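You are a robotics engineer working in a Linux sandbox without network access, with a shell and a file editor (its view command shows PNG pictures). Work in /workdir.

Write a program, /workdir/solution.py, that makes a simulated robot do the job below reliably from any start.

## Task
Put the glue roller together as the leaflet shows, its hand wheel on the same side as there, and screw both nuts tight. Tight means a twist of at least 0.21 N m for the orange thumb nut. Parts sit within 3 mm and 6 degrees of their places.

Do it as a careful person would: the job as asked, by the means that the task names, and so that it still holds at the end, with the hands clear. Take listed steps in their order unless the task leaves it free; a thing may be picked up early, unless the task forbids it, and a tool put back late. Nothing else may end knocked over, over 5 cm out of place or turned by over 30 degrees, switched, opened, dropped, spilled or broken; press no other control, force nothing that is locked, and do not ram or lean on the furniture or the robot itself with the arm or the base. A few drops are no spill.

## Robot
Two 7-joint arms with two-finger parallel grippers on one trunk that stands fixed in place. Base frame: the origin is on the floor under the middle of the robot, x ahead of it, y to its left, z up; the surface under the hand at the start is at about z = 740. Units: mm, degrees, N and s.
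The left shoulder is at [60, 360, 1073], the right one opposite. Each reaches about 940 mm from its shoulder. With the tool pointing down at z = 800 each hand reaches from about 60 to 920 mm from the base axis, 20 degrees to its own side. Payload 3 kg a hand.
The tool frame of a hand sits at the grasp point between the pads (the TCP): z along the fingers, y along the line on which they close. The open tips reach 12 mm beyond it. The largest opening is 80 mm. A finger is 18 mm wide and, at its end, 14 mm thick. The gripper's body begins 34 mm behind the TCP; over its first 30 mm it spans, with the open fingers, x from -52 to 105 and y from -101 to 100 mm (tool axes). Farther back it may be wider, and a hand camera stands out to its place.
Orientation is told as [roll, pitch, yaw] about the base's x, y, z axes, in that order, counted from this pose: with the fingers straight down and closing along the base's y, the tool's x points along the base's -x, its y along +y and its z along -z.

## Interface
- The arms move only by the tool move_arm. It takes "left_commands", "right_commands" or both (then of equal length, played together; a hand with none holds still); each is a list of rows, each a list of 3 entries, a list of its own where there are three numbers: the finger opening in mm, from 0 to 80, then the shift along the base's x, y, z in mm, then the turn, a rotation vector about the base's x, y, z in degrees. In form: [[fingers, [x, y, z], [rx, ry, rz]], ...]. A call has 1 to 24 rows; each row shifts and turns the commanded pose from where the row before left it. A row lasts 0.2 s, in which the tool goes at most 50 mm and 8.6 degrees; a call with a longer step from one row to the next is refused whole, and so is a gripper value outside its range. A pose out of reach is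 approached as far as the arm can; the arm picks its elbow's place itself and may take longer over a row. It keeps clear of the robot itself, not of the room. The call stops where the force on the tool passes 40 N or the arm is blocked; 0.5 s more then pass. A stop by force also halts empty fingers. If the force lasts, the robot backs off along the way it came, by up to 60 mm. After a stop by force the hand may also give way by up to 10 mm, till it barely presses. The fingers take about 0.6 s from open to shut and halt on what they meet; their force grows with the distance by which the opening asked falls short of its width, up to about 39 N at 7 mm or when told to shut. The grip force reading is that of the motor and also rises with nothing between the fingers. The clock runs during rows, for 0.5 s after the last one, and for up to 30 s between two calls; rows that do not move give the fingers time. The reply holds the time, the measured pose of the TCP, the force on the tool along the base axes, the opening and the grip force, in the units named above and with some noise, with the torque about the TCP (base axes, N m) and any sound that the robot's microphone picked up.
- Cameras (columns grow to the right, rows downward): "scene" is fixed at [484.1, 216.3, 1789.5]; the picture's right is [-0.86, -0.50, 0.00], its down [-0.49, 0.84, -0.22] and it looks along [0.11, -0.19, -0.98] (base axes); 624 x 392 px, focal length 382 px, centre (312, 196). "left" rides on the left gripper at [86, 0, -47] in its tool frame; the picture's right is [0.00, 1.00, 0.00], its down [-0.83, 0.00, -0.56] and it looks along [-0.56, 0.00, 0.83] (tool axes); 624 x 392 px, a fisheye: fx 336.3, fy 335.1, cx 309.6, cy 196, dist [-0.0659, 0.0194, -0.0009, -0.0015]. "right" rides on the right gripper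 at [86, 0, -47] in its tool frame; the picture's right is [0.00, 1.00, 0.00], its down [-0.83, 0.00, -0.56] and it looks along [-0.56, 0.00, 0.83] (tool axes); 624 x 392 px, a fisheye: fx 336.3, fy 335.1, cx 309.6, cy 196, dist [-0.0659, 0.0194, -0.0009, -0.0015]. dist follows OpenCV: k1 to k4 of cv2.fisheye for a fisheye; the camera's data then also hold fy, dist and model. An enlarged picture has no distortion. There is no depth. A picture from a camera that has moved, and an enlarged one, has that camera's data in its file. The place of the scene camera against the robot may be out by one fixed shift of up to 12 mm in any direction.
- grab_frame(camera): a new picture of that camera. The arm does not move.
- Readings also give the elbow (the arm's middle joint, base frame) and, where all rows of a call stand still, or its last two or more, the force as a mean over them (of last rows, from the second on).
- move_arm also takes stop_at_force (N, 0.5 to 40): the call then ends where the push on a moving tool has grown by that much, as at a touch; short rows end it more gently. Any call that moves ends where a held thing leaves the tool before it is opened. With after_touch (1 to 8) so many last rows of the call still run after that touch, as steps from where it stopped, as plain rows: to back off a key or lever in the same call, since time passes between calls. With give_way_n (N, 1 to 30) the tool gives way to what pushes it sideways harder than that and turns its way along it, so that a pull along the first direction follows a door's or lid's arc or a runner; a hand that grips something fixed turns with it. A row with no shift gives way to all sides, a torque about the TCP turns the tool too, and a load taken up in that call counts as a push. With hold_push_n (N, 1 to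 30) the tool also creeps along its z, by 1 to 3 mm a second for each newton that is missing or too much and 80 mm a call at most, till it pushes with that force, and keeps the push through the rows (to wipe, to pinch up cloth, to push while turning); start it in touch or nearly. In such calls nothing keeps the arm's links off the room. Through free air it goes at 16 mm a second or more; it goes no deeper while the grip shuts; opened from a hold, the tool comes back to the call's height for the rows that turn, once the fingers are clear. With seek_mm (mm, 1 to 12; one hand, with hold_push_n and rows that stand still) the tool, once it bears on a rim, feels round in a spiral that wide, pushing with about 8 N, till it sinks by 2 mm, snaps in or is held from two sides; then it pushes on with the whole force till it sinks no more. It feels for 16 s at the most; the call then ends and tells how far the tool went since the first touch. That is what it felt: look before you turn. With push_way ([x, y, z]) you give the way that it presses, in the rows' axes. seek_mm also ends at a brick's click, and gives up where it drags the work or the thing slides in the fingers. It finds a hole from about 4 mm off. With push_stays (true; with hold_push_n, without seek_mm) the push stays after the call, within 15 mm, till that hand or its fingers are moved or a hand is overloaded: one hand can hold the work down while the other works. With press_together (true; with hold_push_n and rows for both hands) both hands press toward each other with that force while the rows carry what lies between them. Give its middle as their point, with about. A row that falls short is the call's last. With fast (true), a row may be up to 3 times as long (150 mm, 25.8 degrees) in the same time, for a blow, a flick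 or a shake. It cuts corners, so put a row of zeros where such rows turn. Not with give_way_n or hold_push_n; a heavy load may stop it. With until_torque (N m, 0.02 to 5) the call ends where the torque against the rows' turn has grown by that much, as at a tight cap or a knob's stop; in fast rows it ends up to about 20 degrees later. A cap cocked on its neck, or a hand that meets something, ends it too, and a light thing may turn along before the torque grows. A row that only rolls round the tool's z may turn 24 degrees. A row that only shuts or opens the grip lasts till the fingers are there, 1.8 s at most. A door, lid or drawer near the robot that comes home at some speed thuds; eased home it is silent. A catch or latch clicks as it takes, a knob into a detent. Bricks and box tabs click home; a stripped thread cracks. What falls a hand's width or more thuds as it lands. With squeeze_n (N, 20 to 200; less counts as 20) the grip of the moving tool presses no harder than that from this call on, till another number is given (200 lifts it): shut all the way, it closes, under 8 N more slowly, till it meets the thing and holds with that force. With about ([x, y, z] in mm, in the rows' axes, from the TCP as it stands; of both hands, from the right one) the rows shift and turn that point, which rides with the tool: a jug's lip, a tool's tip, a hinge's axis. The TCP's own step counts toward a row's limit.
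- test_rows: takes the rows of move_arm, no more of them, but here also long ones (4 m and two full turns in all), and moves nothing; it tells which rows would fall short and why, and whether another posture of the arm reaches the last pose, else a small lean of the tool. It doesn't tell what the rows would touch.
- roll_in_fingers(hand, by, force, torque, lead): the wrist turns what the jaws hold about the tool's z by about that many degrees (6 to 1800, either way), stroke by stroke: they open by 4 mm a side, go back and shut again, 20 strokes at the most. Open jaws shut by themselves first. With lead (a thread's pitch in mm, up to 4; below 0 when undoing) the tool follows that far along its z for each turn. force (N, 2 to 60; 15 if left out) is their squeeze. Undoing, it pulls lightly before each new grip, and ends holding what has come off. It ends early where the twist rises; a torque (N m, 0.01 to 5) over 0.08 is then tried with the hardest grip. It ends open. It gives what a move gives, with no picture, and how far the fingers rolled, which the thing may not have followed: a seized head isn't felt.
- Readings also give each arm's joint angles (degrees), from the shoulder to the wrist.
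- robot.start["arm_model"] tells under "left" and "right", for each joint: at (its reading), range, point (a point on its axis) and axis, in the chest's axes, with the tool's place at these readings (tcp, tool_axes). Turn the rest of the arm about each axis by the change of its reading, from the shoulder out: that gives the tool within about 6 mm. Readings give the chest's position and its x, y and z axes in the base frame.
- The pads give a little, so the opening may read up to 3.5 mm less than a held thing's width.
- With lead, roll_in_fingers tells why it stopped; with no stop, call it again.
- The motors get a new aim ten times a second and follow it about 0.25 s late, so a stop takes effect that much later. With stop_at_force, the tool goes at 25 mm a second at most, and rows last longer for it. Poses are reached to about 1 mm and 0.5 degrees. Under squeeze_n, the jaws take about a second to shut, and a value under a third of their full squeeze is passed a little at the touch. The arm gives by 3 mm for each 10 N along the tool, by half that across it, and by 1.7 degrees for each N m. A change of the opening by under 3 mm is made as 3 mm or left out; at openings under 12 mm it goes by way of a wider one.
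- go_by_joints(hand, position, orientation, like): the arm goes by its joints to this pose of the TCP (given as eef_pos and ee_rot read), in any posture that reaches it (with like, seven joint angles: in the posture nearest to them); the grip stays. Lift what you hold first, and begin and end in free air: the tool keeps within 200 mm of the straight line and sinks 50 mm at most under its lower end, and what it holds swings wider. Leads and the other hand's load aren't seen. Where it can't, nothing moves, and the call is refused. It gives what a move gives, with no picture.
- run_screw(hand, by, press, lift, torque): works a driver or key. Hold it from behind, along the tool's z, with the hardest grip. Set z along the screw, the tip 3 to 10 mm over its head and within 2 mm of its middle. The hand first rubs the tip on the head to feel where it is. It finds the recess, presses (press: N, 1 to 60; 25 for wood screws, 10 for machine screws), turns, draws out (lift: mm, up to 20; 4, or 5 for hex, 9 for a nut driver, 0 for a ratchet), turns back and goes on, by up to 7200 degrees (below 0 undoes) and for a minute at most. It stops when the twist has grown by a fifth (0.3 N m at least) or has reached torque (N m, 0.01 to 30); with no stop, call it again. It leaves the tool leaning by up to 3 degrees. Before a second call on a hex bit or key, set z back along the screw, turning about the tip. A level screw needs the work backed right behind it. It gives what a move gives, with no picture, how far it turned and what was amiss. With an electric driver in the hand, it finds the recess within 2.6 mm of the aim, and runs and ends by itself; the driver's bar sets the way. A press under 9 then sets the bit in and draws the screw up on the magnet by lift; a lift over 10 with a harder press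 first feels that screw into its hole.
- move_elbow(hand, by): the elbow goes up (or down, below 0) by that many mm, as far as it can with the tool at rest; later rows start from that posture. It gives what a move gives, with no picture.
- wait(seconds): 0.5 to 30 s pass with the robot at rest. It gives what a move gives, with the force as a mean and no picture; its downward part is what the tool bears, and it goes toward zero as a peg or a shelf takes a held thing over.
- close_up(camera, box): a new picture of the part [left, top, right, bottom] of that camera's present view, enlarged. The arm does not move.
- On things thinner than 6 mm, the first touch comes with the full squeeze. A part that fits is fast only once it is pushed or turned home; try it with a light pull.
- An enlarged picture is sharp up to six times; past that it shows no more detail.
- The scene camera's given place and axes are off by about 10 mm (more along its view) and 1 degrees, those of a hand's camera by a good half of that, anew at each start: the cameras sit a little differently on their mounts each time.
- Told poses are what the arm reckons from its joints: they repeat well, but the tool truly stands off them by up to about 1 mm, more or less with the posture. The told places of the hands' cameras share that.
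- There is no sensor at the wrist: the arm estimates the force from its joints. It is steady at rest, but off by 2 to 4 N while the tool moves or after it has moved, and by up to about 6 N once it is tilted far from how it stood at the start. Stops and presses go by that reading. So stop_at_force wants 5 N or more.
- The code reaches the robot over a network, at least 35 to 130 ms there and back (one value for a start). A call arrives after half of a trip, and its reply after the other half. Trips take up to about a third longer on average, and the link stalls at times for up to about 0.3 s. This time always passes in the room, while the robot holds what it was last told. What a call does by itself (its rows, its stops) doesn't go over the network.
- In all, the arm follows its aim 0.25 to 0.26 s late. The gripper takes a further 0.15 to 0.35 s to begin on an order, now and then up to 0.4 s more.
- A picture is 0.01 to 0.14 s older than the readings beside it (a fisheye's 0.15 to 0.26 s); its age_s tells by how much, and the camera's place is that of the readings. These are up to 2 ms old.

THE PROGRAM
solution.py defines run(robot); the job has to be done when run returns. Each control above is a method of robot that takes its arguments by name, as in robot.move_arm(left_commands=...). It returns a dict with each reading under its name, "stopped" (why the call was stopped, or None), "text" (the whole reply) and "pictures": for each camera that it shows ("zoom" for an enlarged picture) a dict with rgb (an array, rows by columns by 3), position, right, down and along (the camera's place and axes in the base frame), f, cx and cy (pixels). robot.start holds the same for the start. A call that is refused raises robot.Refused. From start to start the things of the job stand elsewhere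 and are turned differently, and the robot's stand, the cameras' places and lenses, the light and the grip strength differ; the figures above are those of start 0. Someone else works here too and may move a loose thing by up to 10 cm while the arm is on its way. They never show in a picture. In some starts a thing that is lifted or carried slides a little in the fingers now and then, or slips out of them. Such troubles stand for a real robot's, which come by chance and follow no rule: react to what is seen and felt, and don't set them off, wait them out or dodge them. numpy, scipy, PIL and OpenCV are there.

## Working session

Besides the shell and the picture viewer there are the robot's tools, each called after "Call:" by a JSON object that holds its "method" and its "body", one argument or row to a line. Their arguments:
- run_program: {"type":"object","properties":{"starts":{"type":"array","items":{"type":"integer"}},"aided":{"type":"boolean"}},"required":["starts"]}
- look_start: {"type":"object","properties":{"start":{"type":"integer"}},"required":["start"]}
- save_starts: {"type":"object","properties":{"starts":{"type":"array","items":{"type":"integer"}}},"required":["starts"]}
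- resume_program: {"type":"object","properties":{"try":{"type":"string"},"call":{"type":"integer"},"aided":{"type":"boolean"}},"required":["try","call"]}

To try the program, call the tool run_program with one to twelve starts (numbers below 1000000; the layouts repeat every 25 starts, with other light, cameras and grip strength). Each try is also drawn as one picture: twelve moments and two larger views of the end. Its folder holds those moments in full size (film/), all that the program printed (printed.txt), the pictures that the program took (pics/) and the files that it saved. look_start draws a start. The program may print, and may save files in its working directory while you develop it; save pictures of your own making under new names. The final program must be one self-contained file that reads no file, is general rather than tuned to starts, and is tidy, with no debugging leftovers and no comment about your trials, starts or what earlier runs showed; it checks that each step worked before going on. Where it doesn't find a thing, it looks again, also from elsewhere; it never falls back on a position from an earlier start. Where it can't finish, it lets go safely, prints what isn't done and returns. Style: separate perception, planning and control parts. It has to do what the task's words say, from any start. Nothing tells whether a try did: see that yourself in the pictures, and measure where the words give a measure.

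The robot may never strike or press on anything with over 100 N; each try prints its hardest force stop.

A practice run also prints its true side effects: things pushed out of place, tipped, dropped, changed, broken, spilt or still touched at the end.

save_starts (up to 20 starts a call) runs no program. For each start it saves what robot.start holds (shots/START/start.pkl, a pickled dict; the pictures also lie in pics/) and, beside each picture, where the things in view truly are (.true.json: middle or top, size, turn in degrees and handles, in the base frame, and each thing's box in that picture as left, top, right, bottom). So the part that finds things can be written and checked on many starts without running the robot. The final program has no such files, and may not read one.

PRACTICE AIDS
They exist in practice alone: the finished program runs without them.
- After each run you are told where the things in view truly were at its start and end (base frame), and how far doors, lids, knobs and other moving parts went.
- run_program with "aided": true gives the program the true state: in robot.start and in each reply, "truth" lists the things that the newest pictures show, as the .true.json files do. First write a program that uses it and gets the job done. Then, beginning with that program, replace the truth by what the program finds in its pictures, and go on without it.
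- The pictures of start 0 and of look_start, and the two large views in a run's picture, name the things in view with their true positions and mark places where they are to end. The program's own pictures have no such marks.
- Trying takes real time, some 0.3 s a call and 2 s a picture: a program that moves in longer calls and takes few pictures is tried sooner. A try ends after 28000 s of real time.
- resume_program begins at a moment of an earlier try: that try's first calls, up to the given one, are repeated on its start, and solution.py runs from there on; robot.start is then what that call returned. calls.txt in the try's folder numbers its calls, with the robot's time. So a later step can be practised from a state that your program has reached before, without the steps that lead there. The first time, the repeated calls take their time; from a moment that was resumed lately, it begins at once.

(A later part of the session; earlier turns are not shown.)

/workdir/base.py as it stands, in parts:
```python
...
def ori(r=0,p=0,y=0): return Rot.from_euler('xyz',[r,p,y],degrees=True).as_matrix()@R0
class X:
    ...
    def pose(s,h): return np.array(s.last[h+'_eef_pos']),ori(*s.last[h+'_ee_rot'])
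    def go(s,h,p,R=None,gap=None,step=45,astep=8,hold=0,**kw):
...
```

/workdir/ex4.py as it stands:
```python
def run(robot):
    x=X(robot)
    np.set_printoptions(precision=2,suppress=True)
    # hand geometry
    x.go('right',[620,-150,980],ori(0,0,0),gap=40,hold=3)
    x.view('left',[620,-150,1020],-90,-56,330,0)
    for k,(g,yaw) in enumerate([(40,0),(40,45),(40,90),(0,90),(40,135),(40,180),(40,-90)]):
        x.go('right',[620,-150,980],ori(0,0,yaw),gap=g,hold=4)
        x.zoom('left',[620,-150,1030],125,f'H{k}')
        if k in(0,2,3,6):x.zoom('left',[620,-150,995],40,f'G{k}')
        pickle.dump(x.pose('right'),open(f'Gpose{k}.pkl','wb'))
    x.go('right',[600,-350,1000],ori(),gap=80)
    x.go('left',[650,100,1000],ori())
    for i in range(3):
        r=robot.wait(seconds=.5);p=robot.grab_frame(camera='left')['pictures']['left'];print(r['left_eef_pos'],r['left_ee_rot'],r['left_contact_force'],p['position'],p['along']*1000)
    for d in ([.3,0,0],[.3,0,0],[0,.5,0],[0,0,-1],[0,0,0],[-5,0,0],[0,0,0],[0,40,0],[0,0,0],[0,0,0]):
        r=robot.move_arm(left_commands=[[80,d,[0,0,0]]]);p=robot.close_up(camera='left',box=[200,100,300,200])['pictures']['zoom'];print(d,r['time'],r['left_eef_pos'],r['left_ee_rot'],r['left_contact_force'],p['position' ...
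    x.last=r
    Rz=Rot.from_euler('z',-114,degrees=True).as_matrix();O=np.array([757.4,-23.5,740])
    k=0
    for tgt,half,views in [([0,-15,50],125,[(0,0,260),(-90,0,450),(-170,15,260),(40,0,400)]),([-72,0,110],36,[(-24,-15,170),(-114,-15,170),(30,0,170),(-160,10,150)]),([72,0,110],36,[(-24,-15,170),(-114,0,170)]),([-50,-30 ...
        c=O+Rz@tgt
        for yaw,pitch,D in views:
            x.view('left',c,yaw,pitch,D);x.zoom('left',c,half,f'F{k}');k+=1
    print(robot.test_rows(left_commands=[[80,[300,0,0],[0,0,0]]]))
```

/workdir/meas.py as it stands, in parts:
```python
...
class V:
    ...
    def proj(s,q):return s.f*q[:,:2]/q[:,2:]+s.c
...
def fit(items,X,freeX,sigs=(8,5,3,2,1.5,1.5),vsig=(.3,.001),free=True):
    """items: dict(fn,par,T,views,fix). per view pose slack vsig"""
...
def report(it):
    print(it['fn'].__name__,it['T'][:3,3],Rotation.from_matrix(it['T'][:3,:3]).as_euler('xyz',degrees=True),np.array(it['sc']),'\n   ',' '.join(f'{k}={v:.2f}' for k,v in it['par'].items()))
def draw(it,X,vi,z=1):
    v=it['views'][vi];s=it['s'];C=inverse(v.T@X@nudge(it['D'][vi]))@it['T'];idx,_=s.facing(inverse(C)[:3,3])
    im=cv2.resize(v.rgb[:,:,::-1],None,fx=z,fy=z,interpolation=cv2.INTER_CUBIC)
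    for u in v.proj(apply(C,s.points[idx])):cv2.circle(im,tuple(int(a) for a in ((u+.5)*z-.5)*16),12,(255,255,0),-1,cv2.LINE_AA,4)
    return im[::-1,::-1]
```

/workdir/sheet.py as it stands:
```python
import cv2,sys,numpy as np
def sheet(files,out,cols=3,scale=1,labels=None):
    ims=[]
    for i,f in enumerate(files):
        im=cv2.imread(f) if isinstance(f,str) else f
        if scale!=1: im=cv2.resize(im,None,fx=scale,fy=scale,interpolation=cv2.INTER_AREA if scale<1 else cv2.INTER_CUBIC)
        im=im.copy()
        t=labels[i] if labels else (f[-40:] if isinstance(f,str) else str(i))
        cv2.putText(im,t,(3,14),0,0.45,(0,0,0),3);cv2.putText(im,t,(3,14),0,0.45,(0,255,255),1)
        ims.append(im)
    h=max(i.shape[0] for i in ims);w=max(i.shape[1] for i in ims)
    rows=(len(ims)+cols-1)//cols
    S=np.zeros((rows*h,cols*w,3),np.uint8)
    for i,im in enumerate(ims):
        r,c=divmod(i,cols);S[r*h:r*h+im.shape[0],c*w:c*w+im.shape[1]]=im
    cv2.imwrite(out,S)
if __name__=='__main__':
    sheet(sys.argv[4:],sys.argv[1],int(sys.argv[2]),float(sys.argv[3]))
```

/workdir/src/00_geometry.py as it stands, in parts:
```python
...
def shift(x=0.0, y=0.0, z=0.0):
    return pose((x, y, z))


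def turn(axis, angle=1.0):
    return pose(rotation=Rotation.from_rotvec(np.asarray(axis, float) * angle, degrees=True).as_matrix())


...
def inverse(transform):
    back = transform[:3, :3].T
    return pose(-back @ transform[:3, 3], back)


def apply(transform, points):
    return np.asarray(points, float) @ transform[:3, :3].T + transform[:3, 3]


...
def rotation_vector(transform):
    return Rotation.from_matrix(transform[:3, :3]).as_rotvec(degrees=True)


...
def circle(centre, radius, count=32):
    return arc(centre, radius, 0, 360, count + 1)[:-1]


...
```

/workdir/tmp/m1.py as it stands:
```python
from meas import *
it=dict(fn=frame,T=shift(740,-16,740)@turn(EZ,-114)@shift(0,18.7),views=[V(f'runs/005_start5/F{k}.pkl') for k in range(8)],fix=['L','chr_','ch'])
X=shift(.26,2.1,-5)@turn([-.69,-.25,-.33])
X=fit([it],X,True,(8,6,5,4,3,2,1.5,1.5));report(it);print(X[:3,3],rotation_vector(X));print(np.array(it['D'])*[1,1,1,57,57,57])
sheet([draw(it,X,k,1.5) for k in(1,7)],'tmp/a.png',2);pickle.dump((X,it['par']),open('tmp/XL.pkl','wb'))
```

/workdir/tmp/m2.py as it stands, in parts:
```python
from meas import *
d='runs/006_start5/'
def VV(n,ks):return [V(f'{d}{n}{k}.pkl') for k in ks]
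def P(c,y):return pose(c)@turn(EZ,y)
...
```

Call:
{"method": "run_program", "body": {
  "starts": [5]
}}

```text
start 5: the program ran to its end; ended at 83 s after 75 calls; force stops 1, the hardest at 48 N; side effects: none; picture: runs/007_start5/film.png
truly, at the start (base frame, mm): glue roller frame middle [740.0, -16.0, 804.0], turned -114.0 degrees; glue trough middle [552.0, 198.0, 761.0], turned -107.0 degrees; steel glue roller middle [862.0, 283.0, 769.0], turned 6.0 degrees; rubber pressure roller middle [702.0, 264.0, 772.0], turned -89.0 degrees; bronze bottom bearing middle [738.0, -218.0, 757.0], turned -162.0 degrees; tall nylon bearing middle [845.0, -179.0, 753.0], turned 2.0 degrees; blue cap bearing middle [781.0, -323.0, 757.0], turned -90.0 degrees; bridge bar middle [698.0, -322.0, 752.0], turned -90.0 degrees; bronze bottom bearing middle [750.0, -385.0, 757.0], turned 10.0 degrees; tall nylon bearing middle [781.0, -261.0, 769.0], turned -90.0 degrees; blue cap bearing middle [681.0, -366.0, 757.0], turned 165.0 degrees; bridge bar middle [850.0, -309.0, 744.0], turned 0.0 degrees; feed table middle [618.0, -263.0, 760.0], turned 2.0 degrees; orange thumb nut middle [623.0, -341.0, 756.0], turned 89.0 degrees; orange thumb nut middle [575.0, -422.0, 753.0], turned 150.0 degrees; roller board middle [700.0, 254.0, 761.0], turned -89.0 degrees
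truly, at the end (base frame, mm): glue roller frame middle [740.0, -16.0, 804.0], turned -114.0 degrees; glue trough middle [552.0, 198.0, 761.0], turned -107.0 degrees; steel glue roller middle [862.0, 283.0, 769.0], turned 6.0 degrees; rubber pressure roller middle [702.0, 264.0, 772.0], turned -89.0 degrees; bronze bottom bearing middle [738.0, -218.0, 757.0], turned -162.0 degrees; tall nylon bearing middle [845.0, -179.0, 753.0], turned 2.0 degrees; blue cap bearing middle [781.0, -323.0, 757.0], turned -90.0 degrees; bridge bar middle [698.0, -322.0, 752.0], turned -90.0 degrees; bronze bottom bearing middle [750.0, -385.0, 757.0], turned 10.0 degrees; tall nylon bearing middle [781.0, -261.0, 769.0], turned -90.0 degrees; blue cap bearing middle [681.0, -366.0, 757.0], turned 165.0 degrees; bridge bar middle [850.0, -309.0, 744.0], turned 0.0 degrees; feed table middle [618.0, -263.0, 760.0], turned 2.0 degrees; orange thumb nut middle [623.0, -341.0, 756.0], turned 89.0 degrees; orange thumb nut middle [575.0, -422.0, 753.0], turned 150.0 degrees; glue roller leaflet middle [962.0, 13.0, 873.0], turned -90.0 degrees
0.1] [0.1, -0.1, -0.2] [0.6, 0.3, 0.1] [ 564.2   99.6 1048. ] [ 564.8    0.3 -825.3]
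[650.1, 98.7, 1000.1] [0.1, -0.1, -0.2] [0.8, 0.4, -0.1] [ 564.2   99.6 1048. ] [ 564.8    0.3 -825.3]
[0.3, 0, 0] 33.1 [650.1, 98.7, 1000.1] [0.1, -0.1, -0.2] [0.6, 0.3, -0.1] [ 564.2   99.6 1048. ]
[0.3, 0, 0] 34.0 [651.1, 98.5, 999.9] [0.1, -0.1, -0.2] [0.8, -0.1, -0.1] [ 565.2   99.1 1047.7]
[0, 0.5, 0] 34.8 [651.2, 99.7, 1000.1] [0.1, -0.1, -0.2] [0.7, -0.3, -0.1] [ 565.5  100.3 1047.8]
[0, 0, -1] 35.7 [651.3, 99.7, 999.1] [0.1, -0.1, -0.2] [0.8, 0.1, -0.2] [ 565.5  100.3 1046.7]
[0, 0, 0] 36.5 [651.3, 99.7, 999.1] [0.1, -0.1, -0.2] [0.9, -0.1, 0.0] [ 565.4  100.3 1046.7]
[-5, 0, 0] 37.4 [646.0, 99.1, 999.2] [0.0, -0.2, -0.2] [1.9, 0.3, -1.0] [ 560.1   99.7 1046.6]
[0, 0, 0] 38.3 [646.1, 99.4, 998.9] [0.1, -0.1, -0.2] [1.8, 0.1, -1.2] [ 560.2   99.8 1046.4]
[0, 40, 0] 39.2 [645.6, 138.8, 998.9] [-0.1, -0.1, -0.2] [1.2, -1.1, 0.4] [ 560.   140.  1046.2]
[0, 0, 0] 40.0 [646.1, 139.6, 998.8] [0.1, -0.1, -0.2] [1.0, -0.6, 0.2] [ 560.1  140.  1046.4]
[0, 0, 0] 41.1 [646.1, 139.5, 998.9] [0.1, -0.1, -0.2] [0.9, -0.5, 0.1] [ 560.1  140.  1046.4]
[ 637. -107. 1074.] left hand out of reach, approached as far as the arm can: row 8 (row 8: the arm would meet the other arm; short by 7.0 mm and 6.0 degrees) [19.5, 39.7, 18.2, 74.5, -16.8, 57.6, -186.4]
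STOP stopped in row 5 (left hand): the force on the tool passed its limit at 48 N (the readings are from after the stop) (hand on the other arm); the commanded pose is now the measured one
[772.  37. 926.] left hand out of reach, approached as far as the arm can: row 12 (row 12: joint 7 at its end (1 is at the shoulder); short by 0.0 mm and 3.0 degrees) [62.0, 82.9, -88.0, 62.9, 85.3, 84.9, 118.6]
[698. -76. 938.] left hand out of reach, approached as far as the arm can: row 6 (row 6: the arm would meet the other arm; short by 6.0 mm and 6.0 degrees) [47.6, 49.7, -29.6, 71.8, 23.1, 55.4, 97.2]
[732. -81. 944.] left hand out of reach, approached as far as the arm can: row 2 (row 2: the arm would meet the other arm; short by 2.0 mm and 3.0 degrees) [40.5, 47.7, -17.9, 71.1, 10.9, 54.8, 116.5]
{'stopped': None, 'text': 'left hand would fall short: row 1 (row 1: the arm is stretched; short by 192.0 mm and 0.0 degrees; no clear posture reaches the last pose from here)', 'left hand would fall short': 'row 1 (row 1: the arm is stretched; short by 192.0 mm and 0.0 degrees; no clear posture reaches the last pose from here)', 'pictures': {}}
```

```bash
cd /workdir; head -c 900 runs/007_start5/printed.txt; ./py -c "
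import cv2
from sheet import sheet
d='runs/007_start5/'
def S(names,out,cols,sc=1): sheet([cv2.imread(d+f'{n}_zoom.png')[::-1,::-1] for n in names],out,cols,sc,names)
S('H0 H2 H5 G0 G2 G3'.split(),'tmp/a.png',3)
"
```

```text
[ 600 -350 1000] right hand out of reach, approached as far as the arm can: row 1 (row 1: joint 7 at its end (1 is at the shoulder); short by 13.0 mm and 6.0 degrees) [-46.3, 85.6, 101.3, 108.1, -82.0, 99.3, -208.6]
[650.1, 98.7, 1000.1] [0.1, -0.1, -0.2] [0.5, 0.3, 0.1] [ 564.2   99.6 1048. ] [ 564.8    0.2 -825.3]
[650.1, 98.7, 1000.1] [0.1, -0.1, -0.2] [0.6, 0.3, 0.1] [ 564.2   99.6 1048. ] [ 564.8    0.3 -825.3]
[650.1, 98.7, 1000.1] [0.1, -0.1, -0.2] [0.8, 0.4, -0.1] [ 564.2   99.6 1048. ] [ 564.8    0.3 -825.3]
[0.3, 0, 0] 33.1 [650.1, 98.7, 1000.1] [0.1, -0.1, -0.2] [0.6, 0.3, -0.1] [ 564.2   99.6 1048. ]
[0.3, 0, 0] 34.0 [651.1, 98.5, 999.9] [0.1, -0.1, -0.2] [0.8, -0.1, -0.1] [ 565.2   99.1 1047.7]
[0, 0.5, 0] 34.8 [651.2, 99.7, 1000.1] [0.1, -0.1, -0.2] [0.7, -0.3, -0.1] [ 565.5  100.3 1047.8]
[0, 0, -1] 35.7 [651.3, 99.7, 999.1] [0.1, -0.1, -0.2] [0.8, 0.1, -0.2] [ 565.5  100.
```

View /workdir/tmp/a.png

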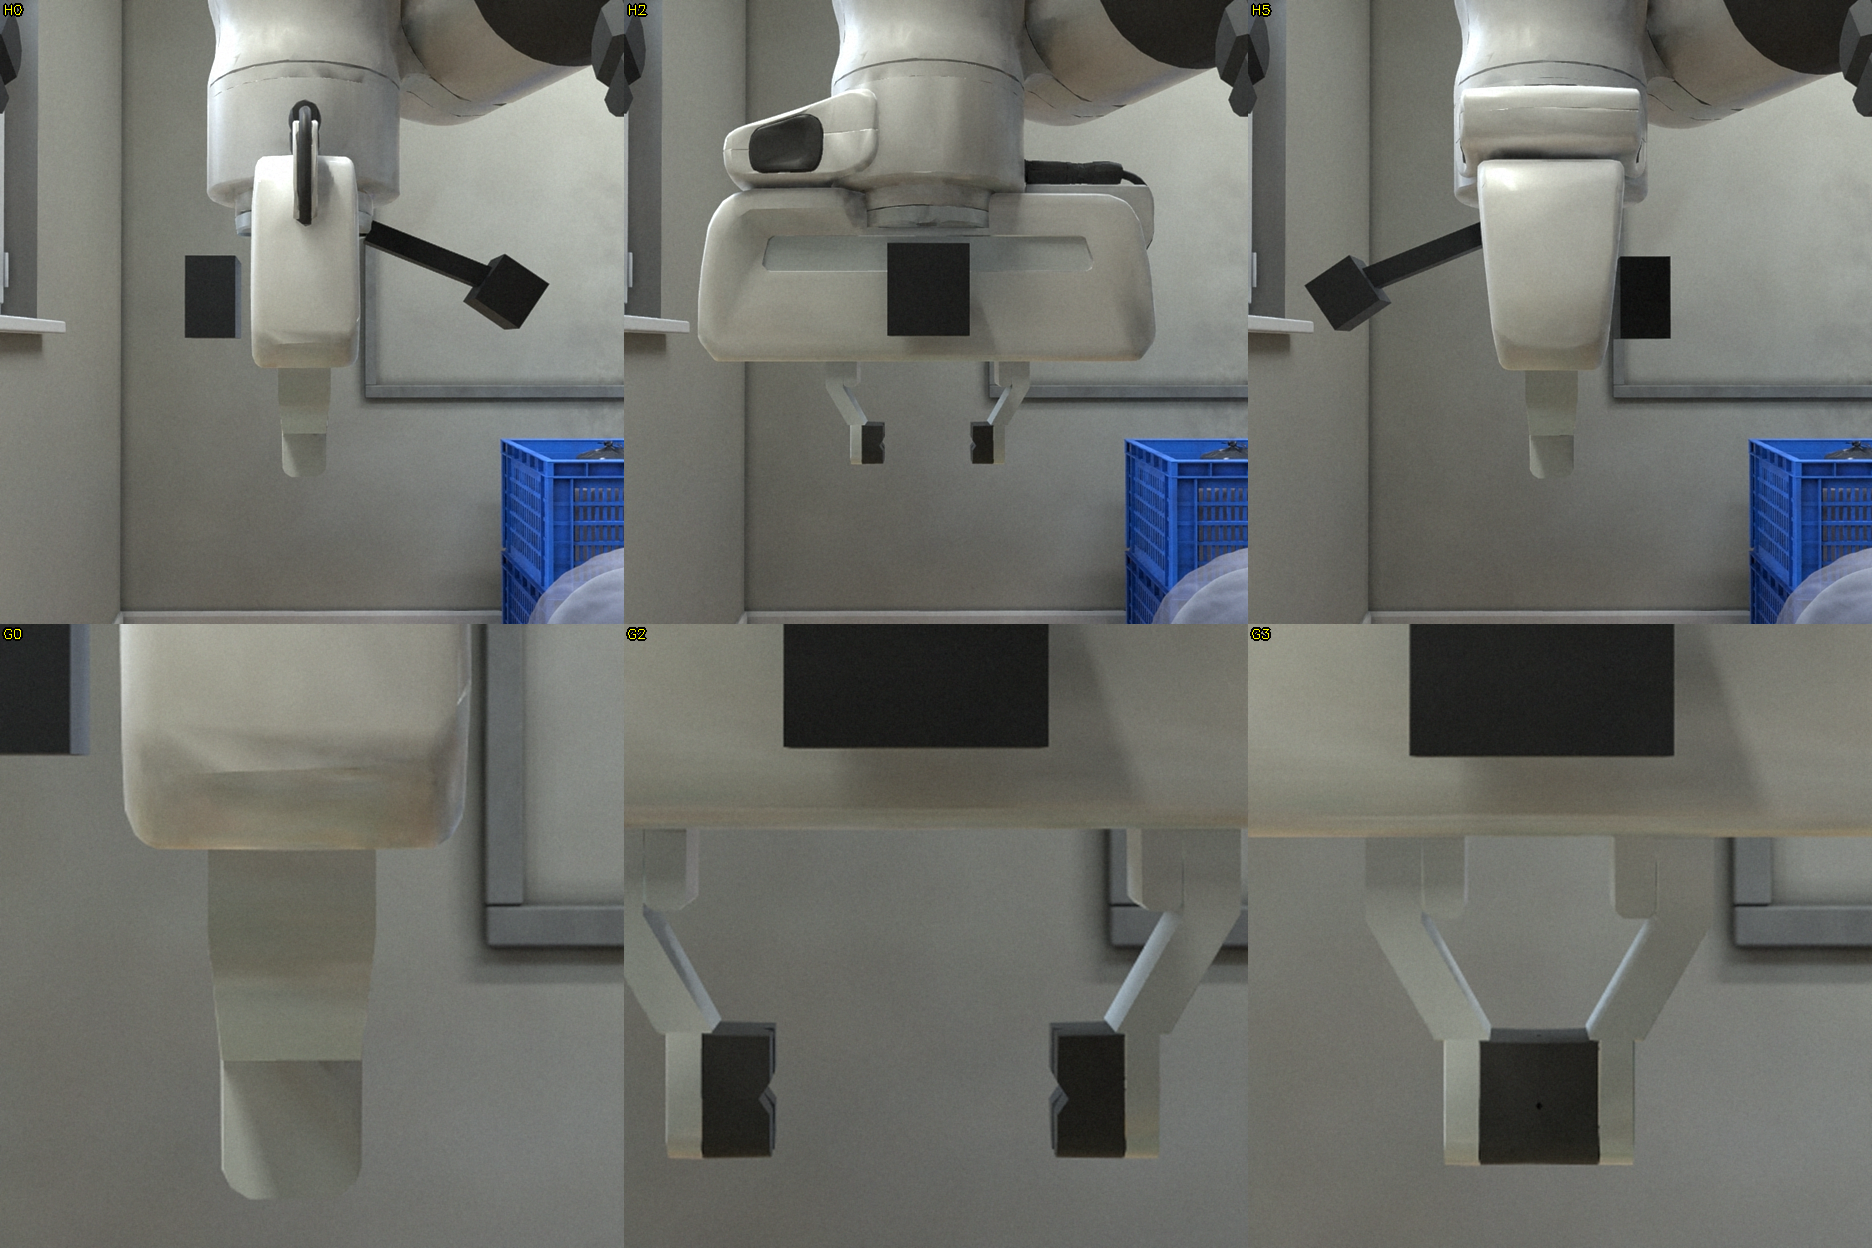

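```bash
cd /workdir; cat > tmp/m3.py <<'E'
from meas import *
d='runs/007_start5/'
X,par=pickle.load(open('tmp/XL.pkl','rb'))
par={k:v*.991 for k,v in par.items()};X=X@shift(0,0,2.5)
it=dict(fn=frame,par=par,T=shift(757.4,-23.5,740)@turn(EZ,-114.25),views=[V(f'runs/005_start5/F{k}.pkl') for k in (0,1,4,6,7)]+[V(d+f'F{k}.pkl') for k in range(13) if k not in(2,)],fix=[])
X=fit([it],X,True,(10,6,4,3,2,1.5),vsig=(.4,.001));report(it);print(X[:3,3],rotation_vector(X))
sheet([draw(it,X,k) for k in(8,9,12,14)],'tmp/a.png',2);pickle.dump((X,it['par']),open('tmp/XL2.pkl','wb'))
ims=[]
for k,n,ax in((0,'H0',0),(2,'H2',1),(2,'G2',1)):
    v=V(d+n+'.pkl');p,R=pickle.load(open(d+f'Gpose{k}.pkl','rb'));C=inverse(v.T@X)@pose(p,R);z=1.5 if n[0]=='H' else 1
    im=cv2.resize(v.rgb[::-1,::-1,::-1],None,fx=z,fy=z);st=10 if n[0]=='H' else 5
    for a in range(-120,121,st):
        for b in range(-170,21,st):
            P=np.zeros((1,3));P[0,ax]=a;P[0,2]=b;u=(623-v.proj(apply(C,P))[0])*z
            cv2.circle(im,(int(u[0]),int(u[1])),2 if a%50==0 or b%50==0 else 1,(0,0,255) if a==0 or b==0 else (0,255,0),-1)
    ims.append(im)
sheet(ims[:2],'tmp/b.png',2);cv2.imwrite('tmp/c.png',ims[2])
d='runs/006_start5/'
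def VV(n,ks):return [V(f'{d}{n}{k}.pkl') for k in ks]
its=[dict(fn=trough,T=shift(552,198,746)@turn(EZ,-107)@turn(EY,0),views=VV('tr',[0,1,2,3,4])),
dict(fn=rubber,T=shift(702,264,772)@turn(EZ,-89),views=VV('rub',[0,1,2,3,4])),
dict(fn=steel,T=shift(862,283,769)@turn(EZ,6)@turn(EY,2)@shift(-13),views=VV('st',[0,1,2]))]
its[0]['T']=shift(552,198,761)@turn([0,-8,0])@turn(EZ,-107)@shift(0,0,-15)
fit(its,X,False,(16,12,8,6,5,4,3,2,1.5),vsig=(.4,.001))
for it in its:report(it)
sheet([draw(it,X,k) for it,k in zip(its,(1,0,1))],'tmp/d.png',3)
E
time ./py tmp/m3.py
```

```text
frame [757.3  -23.34 740.19] [   0.07    0.08 -114.29] [1.12 1.09 1.1  1.06 1.12 1.06 1.09 1.04 0.24 0.93 0.91 0.87 0.76 0.76 0.98 0.9  0.79] 
    L=98.98 y0=-86.98 y1=51.20 t=9.96 ux=71.79 uw=5.73 yi=12.84 yo=28.07 sad=33.59 top=112.44 py=20.46 pr=2.98 pt=119.62 st=127.93 px=41.90 pyy=-57.78 pR=5.96 ph=64.83 ppt=72.32 lx=27.87 ly=31.93 ll=5.53 lw=1.43 lh=3.39 ex=56.80 el=11.50 pr2=2.98 pr3=2.96 ch=1.73 chr_=1.11
[1.03 2.36 0.14] [-0.58 -0.42 -0.08]
trough [554.01 198.18 747.15] [   7.23    2.32 -107.07] [1.19 1.19 0.96 1.07 1.18] 
    l=53.53 w=28.56 h=28.48 t=2.42 rc=4.06 ri=2.93
rubber [701.98 264.29 771.94] [-20.47   0.06 -89.12] [0.97 1.18 1.04 0.98 0.9 ] 
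    R=17.82 l=44.61 r1=7.93 l1=60.97 r2=4.91 l2=85.67
steel [850.   282.64 769.19] [-49.94   2.24   5.82] [0.83 0.92 0.68] 
    R=21.88 l=44.48 r1=7.94 l1=60.93 r2=4.93 l2=85.66 h0=91.68 hr=8.89 w0=99.77 w1=110.74 W=24.32 b=0.17
real	0m53.218s
user	0m43.324s
sys	0m0.547s
```

View /workdir/tmp/a.png

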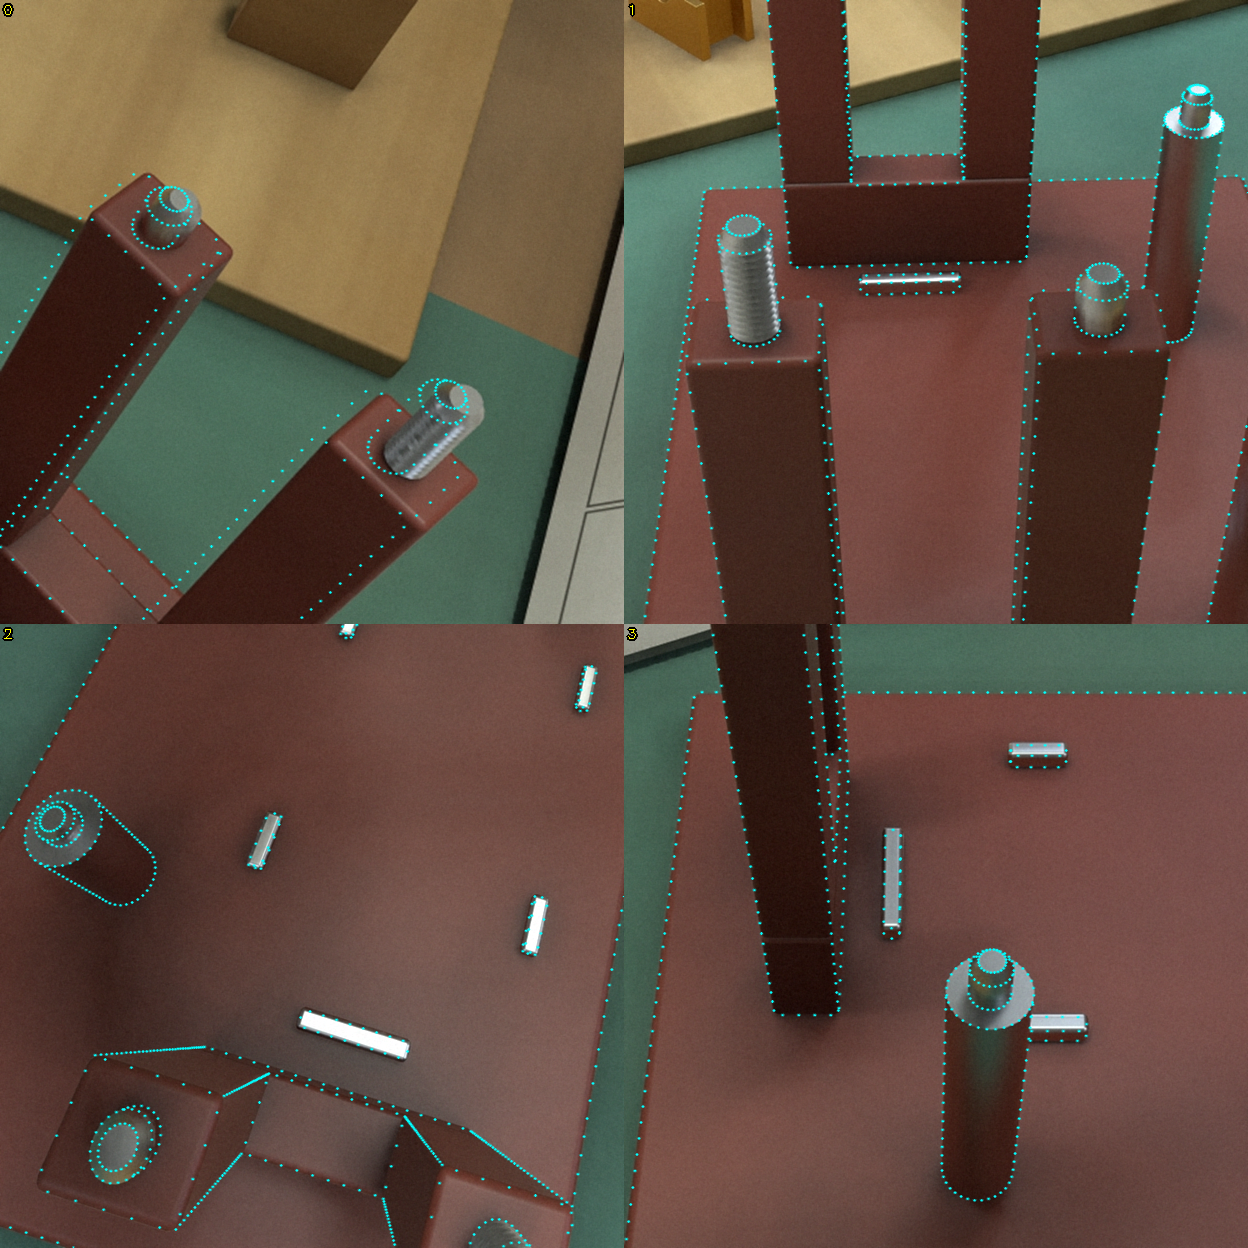

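View /workdir/tmp/b.png

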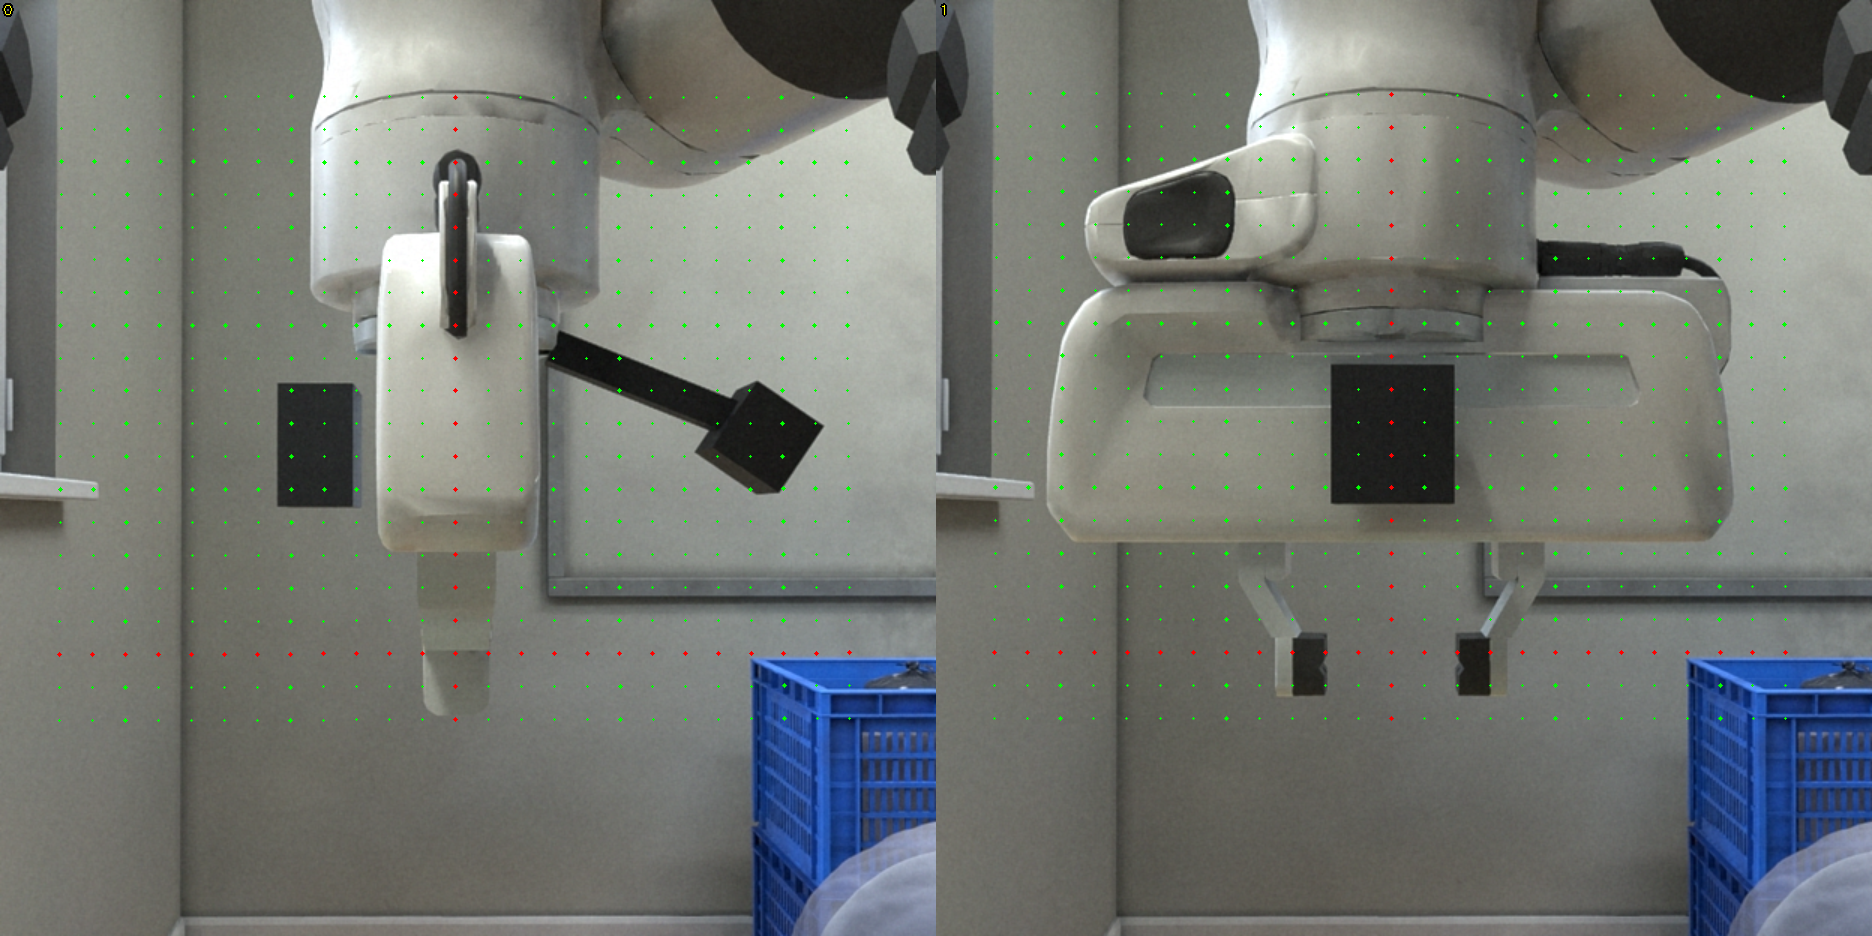

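View /workdir/tmp/d.png

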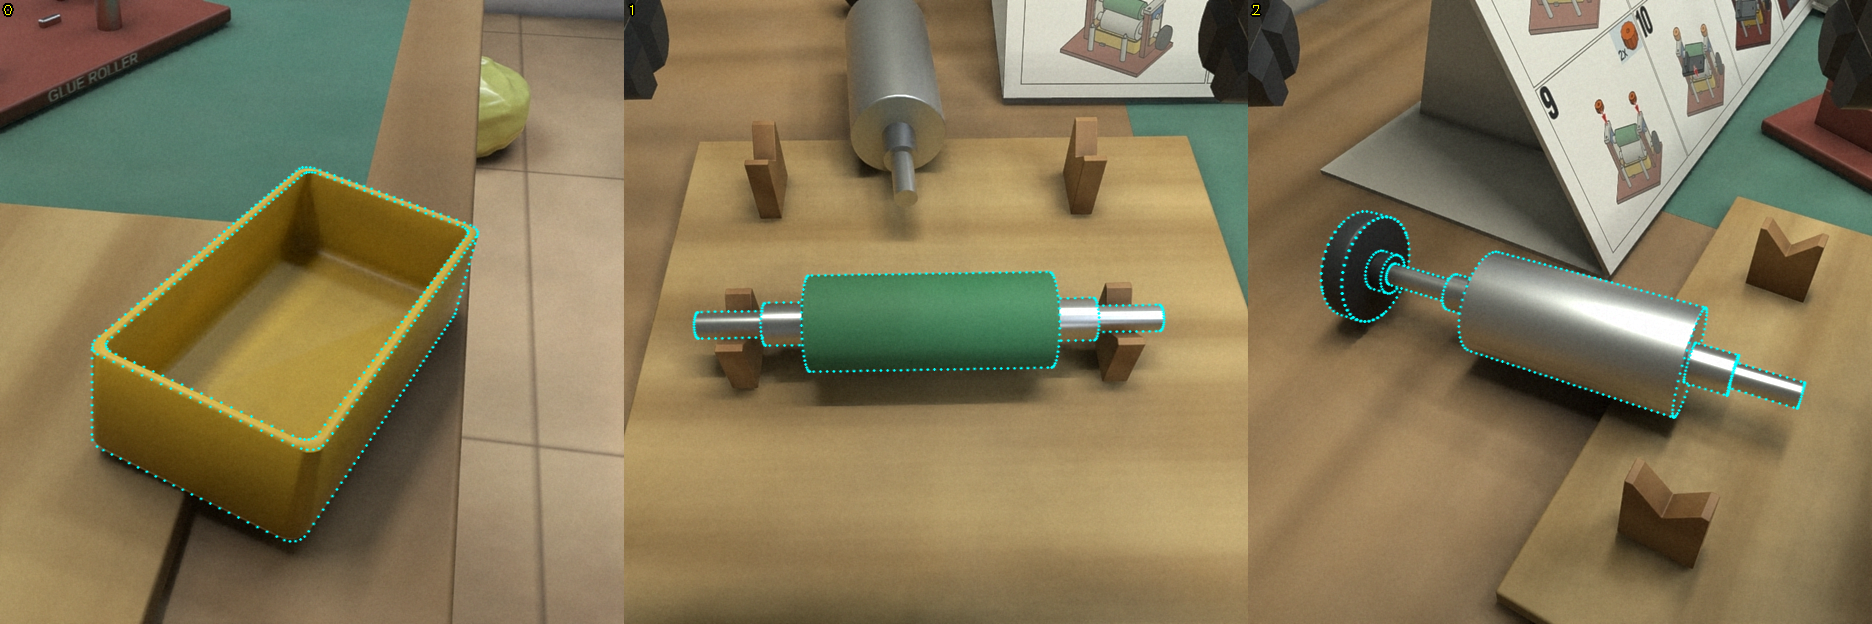

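```bash
cd /workdir; cat > ex5.py <<'E'
def run(robot):
    x=X(robot)
    np.set_printoptions(precision=2,suppress=True)
    def F(tag):
        r=robot.wait(seconds=.5);print(tag,r['left_eef_pos'],r['left_ee_rot'],r['left_contact_force'],r['left_moment'],r['left_finger_gap'],r['left_grip_force']);x.last=r
    x.go('right',[450,-520,1050],ori())
    Rz=Rot.from_euler('z',-114.3,degrees=True).as_matrix();O=np.array([757.3,-23.3,740])
    c=O+Rz@[-72,0,100];R=ori(0,0,-114.3)
    x.go('left',c+[0,0,80],R);x.go('left',c,step=15,hold=2);F('free')
    x.go('left',c,gap=0,hold=6);F('grip')
    for i in range(2):
        x.go('left',x.pose('left')[0]+[0,0,6],step=3);F('lift')
    x.go('left',c,step=3);F('down')
    for i in range(2):
        x.go('left',x.pose('left')[0]+[-45,0,0],step=8);F('drag')
    for i in range(2):
        p,R=x.pose('left');W=Rot.from_euler('z',30,degrees=True).as_matrix();m=p+R@[-72,0,0]
        x.go('left',m+W@(p-m),W@R,step=8,astep=4);F('turn')
    x.go('left',x.pose('left')[0],gap=80,hold=4);x.go('left',x.pose('left')[0]+[0,0,100])
    c=np.array([850,282.6,772]);R=ori(0,-15,6)
    x.go('left',c+[0,0,120],R);x.go('left',c,step=15,hold=2);F('free')
    x.go('left',c,gap=0,hold=6);F('grip');x.go('left',c+[0,0,40],step=10);F('lift');x.go('left',c,step=10);x.go('left',c,gap=80,hold=4);x.go('left',c+[0,0,100])
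E
cat base.py ex5.py > solution.py
cat > tmp/leaf.py <<'E'
import pickle,json,glob
from dims import *
from sheet import sheet
# rectify the lower right of the leaflet from every saved start
ims=[];lab=[]
for s in list(range(28))+[50,51]:
    d=pickle.load(open(f'shots/{s}/start.pkl','rb'));p=d['pictures']['scene']
    im=cv2.resize(p['rgb'][:,:,::-1],None,fx=1,fy=1)
    bb=[t for f in glob.glob(f'shots/{s}/pics/*.true.json') for t in json.load(open(f))['things'] if 'leaflet' in t['name']]
    lay=s%25;y={0:113,2:63,3:63,4:63,6:113,7:63,9:-37,15:63,17:63,20:-37,22:-37,24:63}.get(lay,13);dx=50 if lay in(3,9) else 0
    u,v=np.meshgrid(np.linspace(100,-260,360),np.linspace(190,-30,220))
    P=np.dstack([866+dx+v*.5,y+u,740+v*.866])-p['position'];q=P@np.array([p['right'],p['down'],p['along']]).T
    ims.append(cv2.remap(im,(p['f']*q[...,0]/q[...,2]+p['cx']).astype('f'),(p['f']*q[...,1]/q[...,2]+p['cy']).astype('f'),cv2.INTER_CUBIC));lab.append(str(s))
sheet(ims,'tmp/a.png',5,1,lab)
E
./py tmp/leaf.py
```

```text
(no output)
```

Call:
{"method": "run_program", "body": {
  "starts": [5]
}}

```text
start 5: the program ran to its end; ended at 51 s after 32 calls; force stops 0; side effects: none; picture: runs/008_start5/film.png
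truly, at the start (base frame, mm): glue roller frame middle [740.0, -16.0, 804.0], turned -114.0 degrees; glue trough middle [552.0, 198.0, 761.0], turned -107.0 degrees; steel glue roller middle [862.0, 283.0, 769.0], turned 6.0 degrees; rubber pressure roller middle [702.0, 264.0, 772.0], turned -89.0 degrees; bronze bottom bearing middle [738.0, -218.0, 757.0], turned -162.0 degrees; tall nylon bearing middle [845.0, -179.0, 753.0], turned 2.0 degrees; blue cap bearing middle [781.0, -323.0, 757.0], turned -90.0 degrees; bridge bar middle [698.0, -322.0, 752.0], turned -90.0 degrees; bronze bottom bearing middle [750.0, -385.0, 757.0], turned 10.0 degrees; tall nylon bearing middle [781.0, -261.0, 769.0], turned -90.0 degrees; blue cap bearing middle [681.0, -366.0, 757.0], turned 165.0 degrees; bridge bar middle [850.0, -309.0, 744.0], turned 0.0 degrees; feed table middle [618.0, -263.0, 760.0], turned 2.0 degrees; orange thumb nut middle [623.0, -341.0, 756.0], turned 89.0 degrees; orange thumb nut middle [575.0, -422.0, 753.0], turned 150.0 degrees; roller board middle [700.0, 254.0, 761.0], turned -89.0 degrees
truly, at the end (base frame, mm): glue roller frame middle [612.0, -26.0, 804.0], turned -81.0 degrees; glue trough middle [552.0, 198.0, 761.0], turned -107.0 degrees; steel glue roller middle [863.0, 280.0, 768.0], turned 6.0 degrees; rubber pressure roller middle [702.0, 264.0, 772.0], turned -89.0 degrees; bronze bottom bearing middle [738.0, -218.0, 757.0], turned -162.0 degrees; tall nylon bearing middle [845.0, -179.0, 753.0], turned 2.0 degrees; blue cap bearing middle [781.0, -323.0, 757.0], turned -90.0 degrees; bridge bar middle [698.0, -322.0, 752.0], turned -90.0 degrees; bronze bottom bearing middle [750.0, -385.0, 757.0], turned 10.0 degrees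; tall nylon bearing middle [781.0, -261.0, 769.0], turned -90.0 degrees; blue cap bearing middle [681.0, -366.0, 757.0], turned 165.0 degrees; bridge bar middle [850.0, -309.0, 744.0], turned 0.0 degrees; feed table middle [618.0, -263.0, 760.0], turned 2.0 degrees; orange thumb nut middle [623.0, -341.0, 756.0], turned 89.0 degrees; orange thumb nut middle [575.0, -422.0, 753.0], turned 150.0 degrees; roller board middle [700.0, 254.0, 761.0], turned -89.0 degrees
free [787.4, 42.6, 839.1] [0.2, 0.0, -114.2] [0.0, -0.3, 0.4] [0.09, 0.12, -0.07] 80.1 0.0
grip [787.2, 42.7, 840.3] [0.1, 0.0, -114.3] [0.3, -0.6, -0.1] [0.01, -0.26, -0.09] 57.0 28.7
lift [786.6, 42.6, 841.0] [0.0, 0.2, -114.2] [0.8, 3.1, -11.3] [0.14, 0.57, -0.26] 57.0 28.4
lift [785.6, 40.8, 845.9] [0.0, 0.2, -114.3] [-1.1, -1.9, -16.9] [0.06, 0.28, -0.23] 57.0 28.2
down [787.5, 43.3, 841.4] [0.0, -0.3, -114.5] [-1.0, -1.3, -13.4] [-0.04, 0.57, -0.17] 57.0 27.7
drag [746.0, 45.8, 843.3] [0.3, 0.0, -112.6] [7.2, -0.8, -12.7] [0.21, 0.21, 0.74] 57.0 28.4
drag [702.5, 47.1, 844.7] [0.5, 0.1, -112.4] [8.9, 0.1, -10.6] [0.06, 0.14, 0.76] 57.0 28.6
turn [662.2, 50.1, 845.2] [0.0, 0.1, -85.2] [1.0, 3.9, -7.2] [0.11, 0.25, -0.65] 58.1 27.8
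STOP stopped in row 6 (left hand): the held thing left the tool; the commanded pose is now the measured one
turn [641.5, 44.4, 850.6] [0.2, -0.2, -62.8] [-3.0, 1.1, -0.4] [0.05, 0.43, -0.34] 18.2 27.7
free [850.0, 281.6, 772.7] [-0.2, -15.0, 6.2] [0.3, -0.8, 1.3] [0.11, 0.12, 0.03] 79.8 0.0
grip [850.5, 282.8, 771.5] [-0.2, -15.0, 6.2] [0.2, -0.7, 1.6] [0.09, 0.07, 0.06] 43.8 27.8
lift [849.4, 282.9, 812.4] [-0.2, -14.9, 6.2] [1.2, -1.7, -4.1] [0.28, 0.27, -0.15] 43.8 27.8
```

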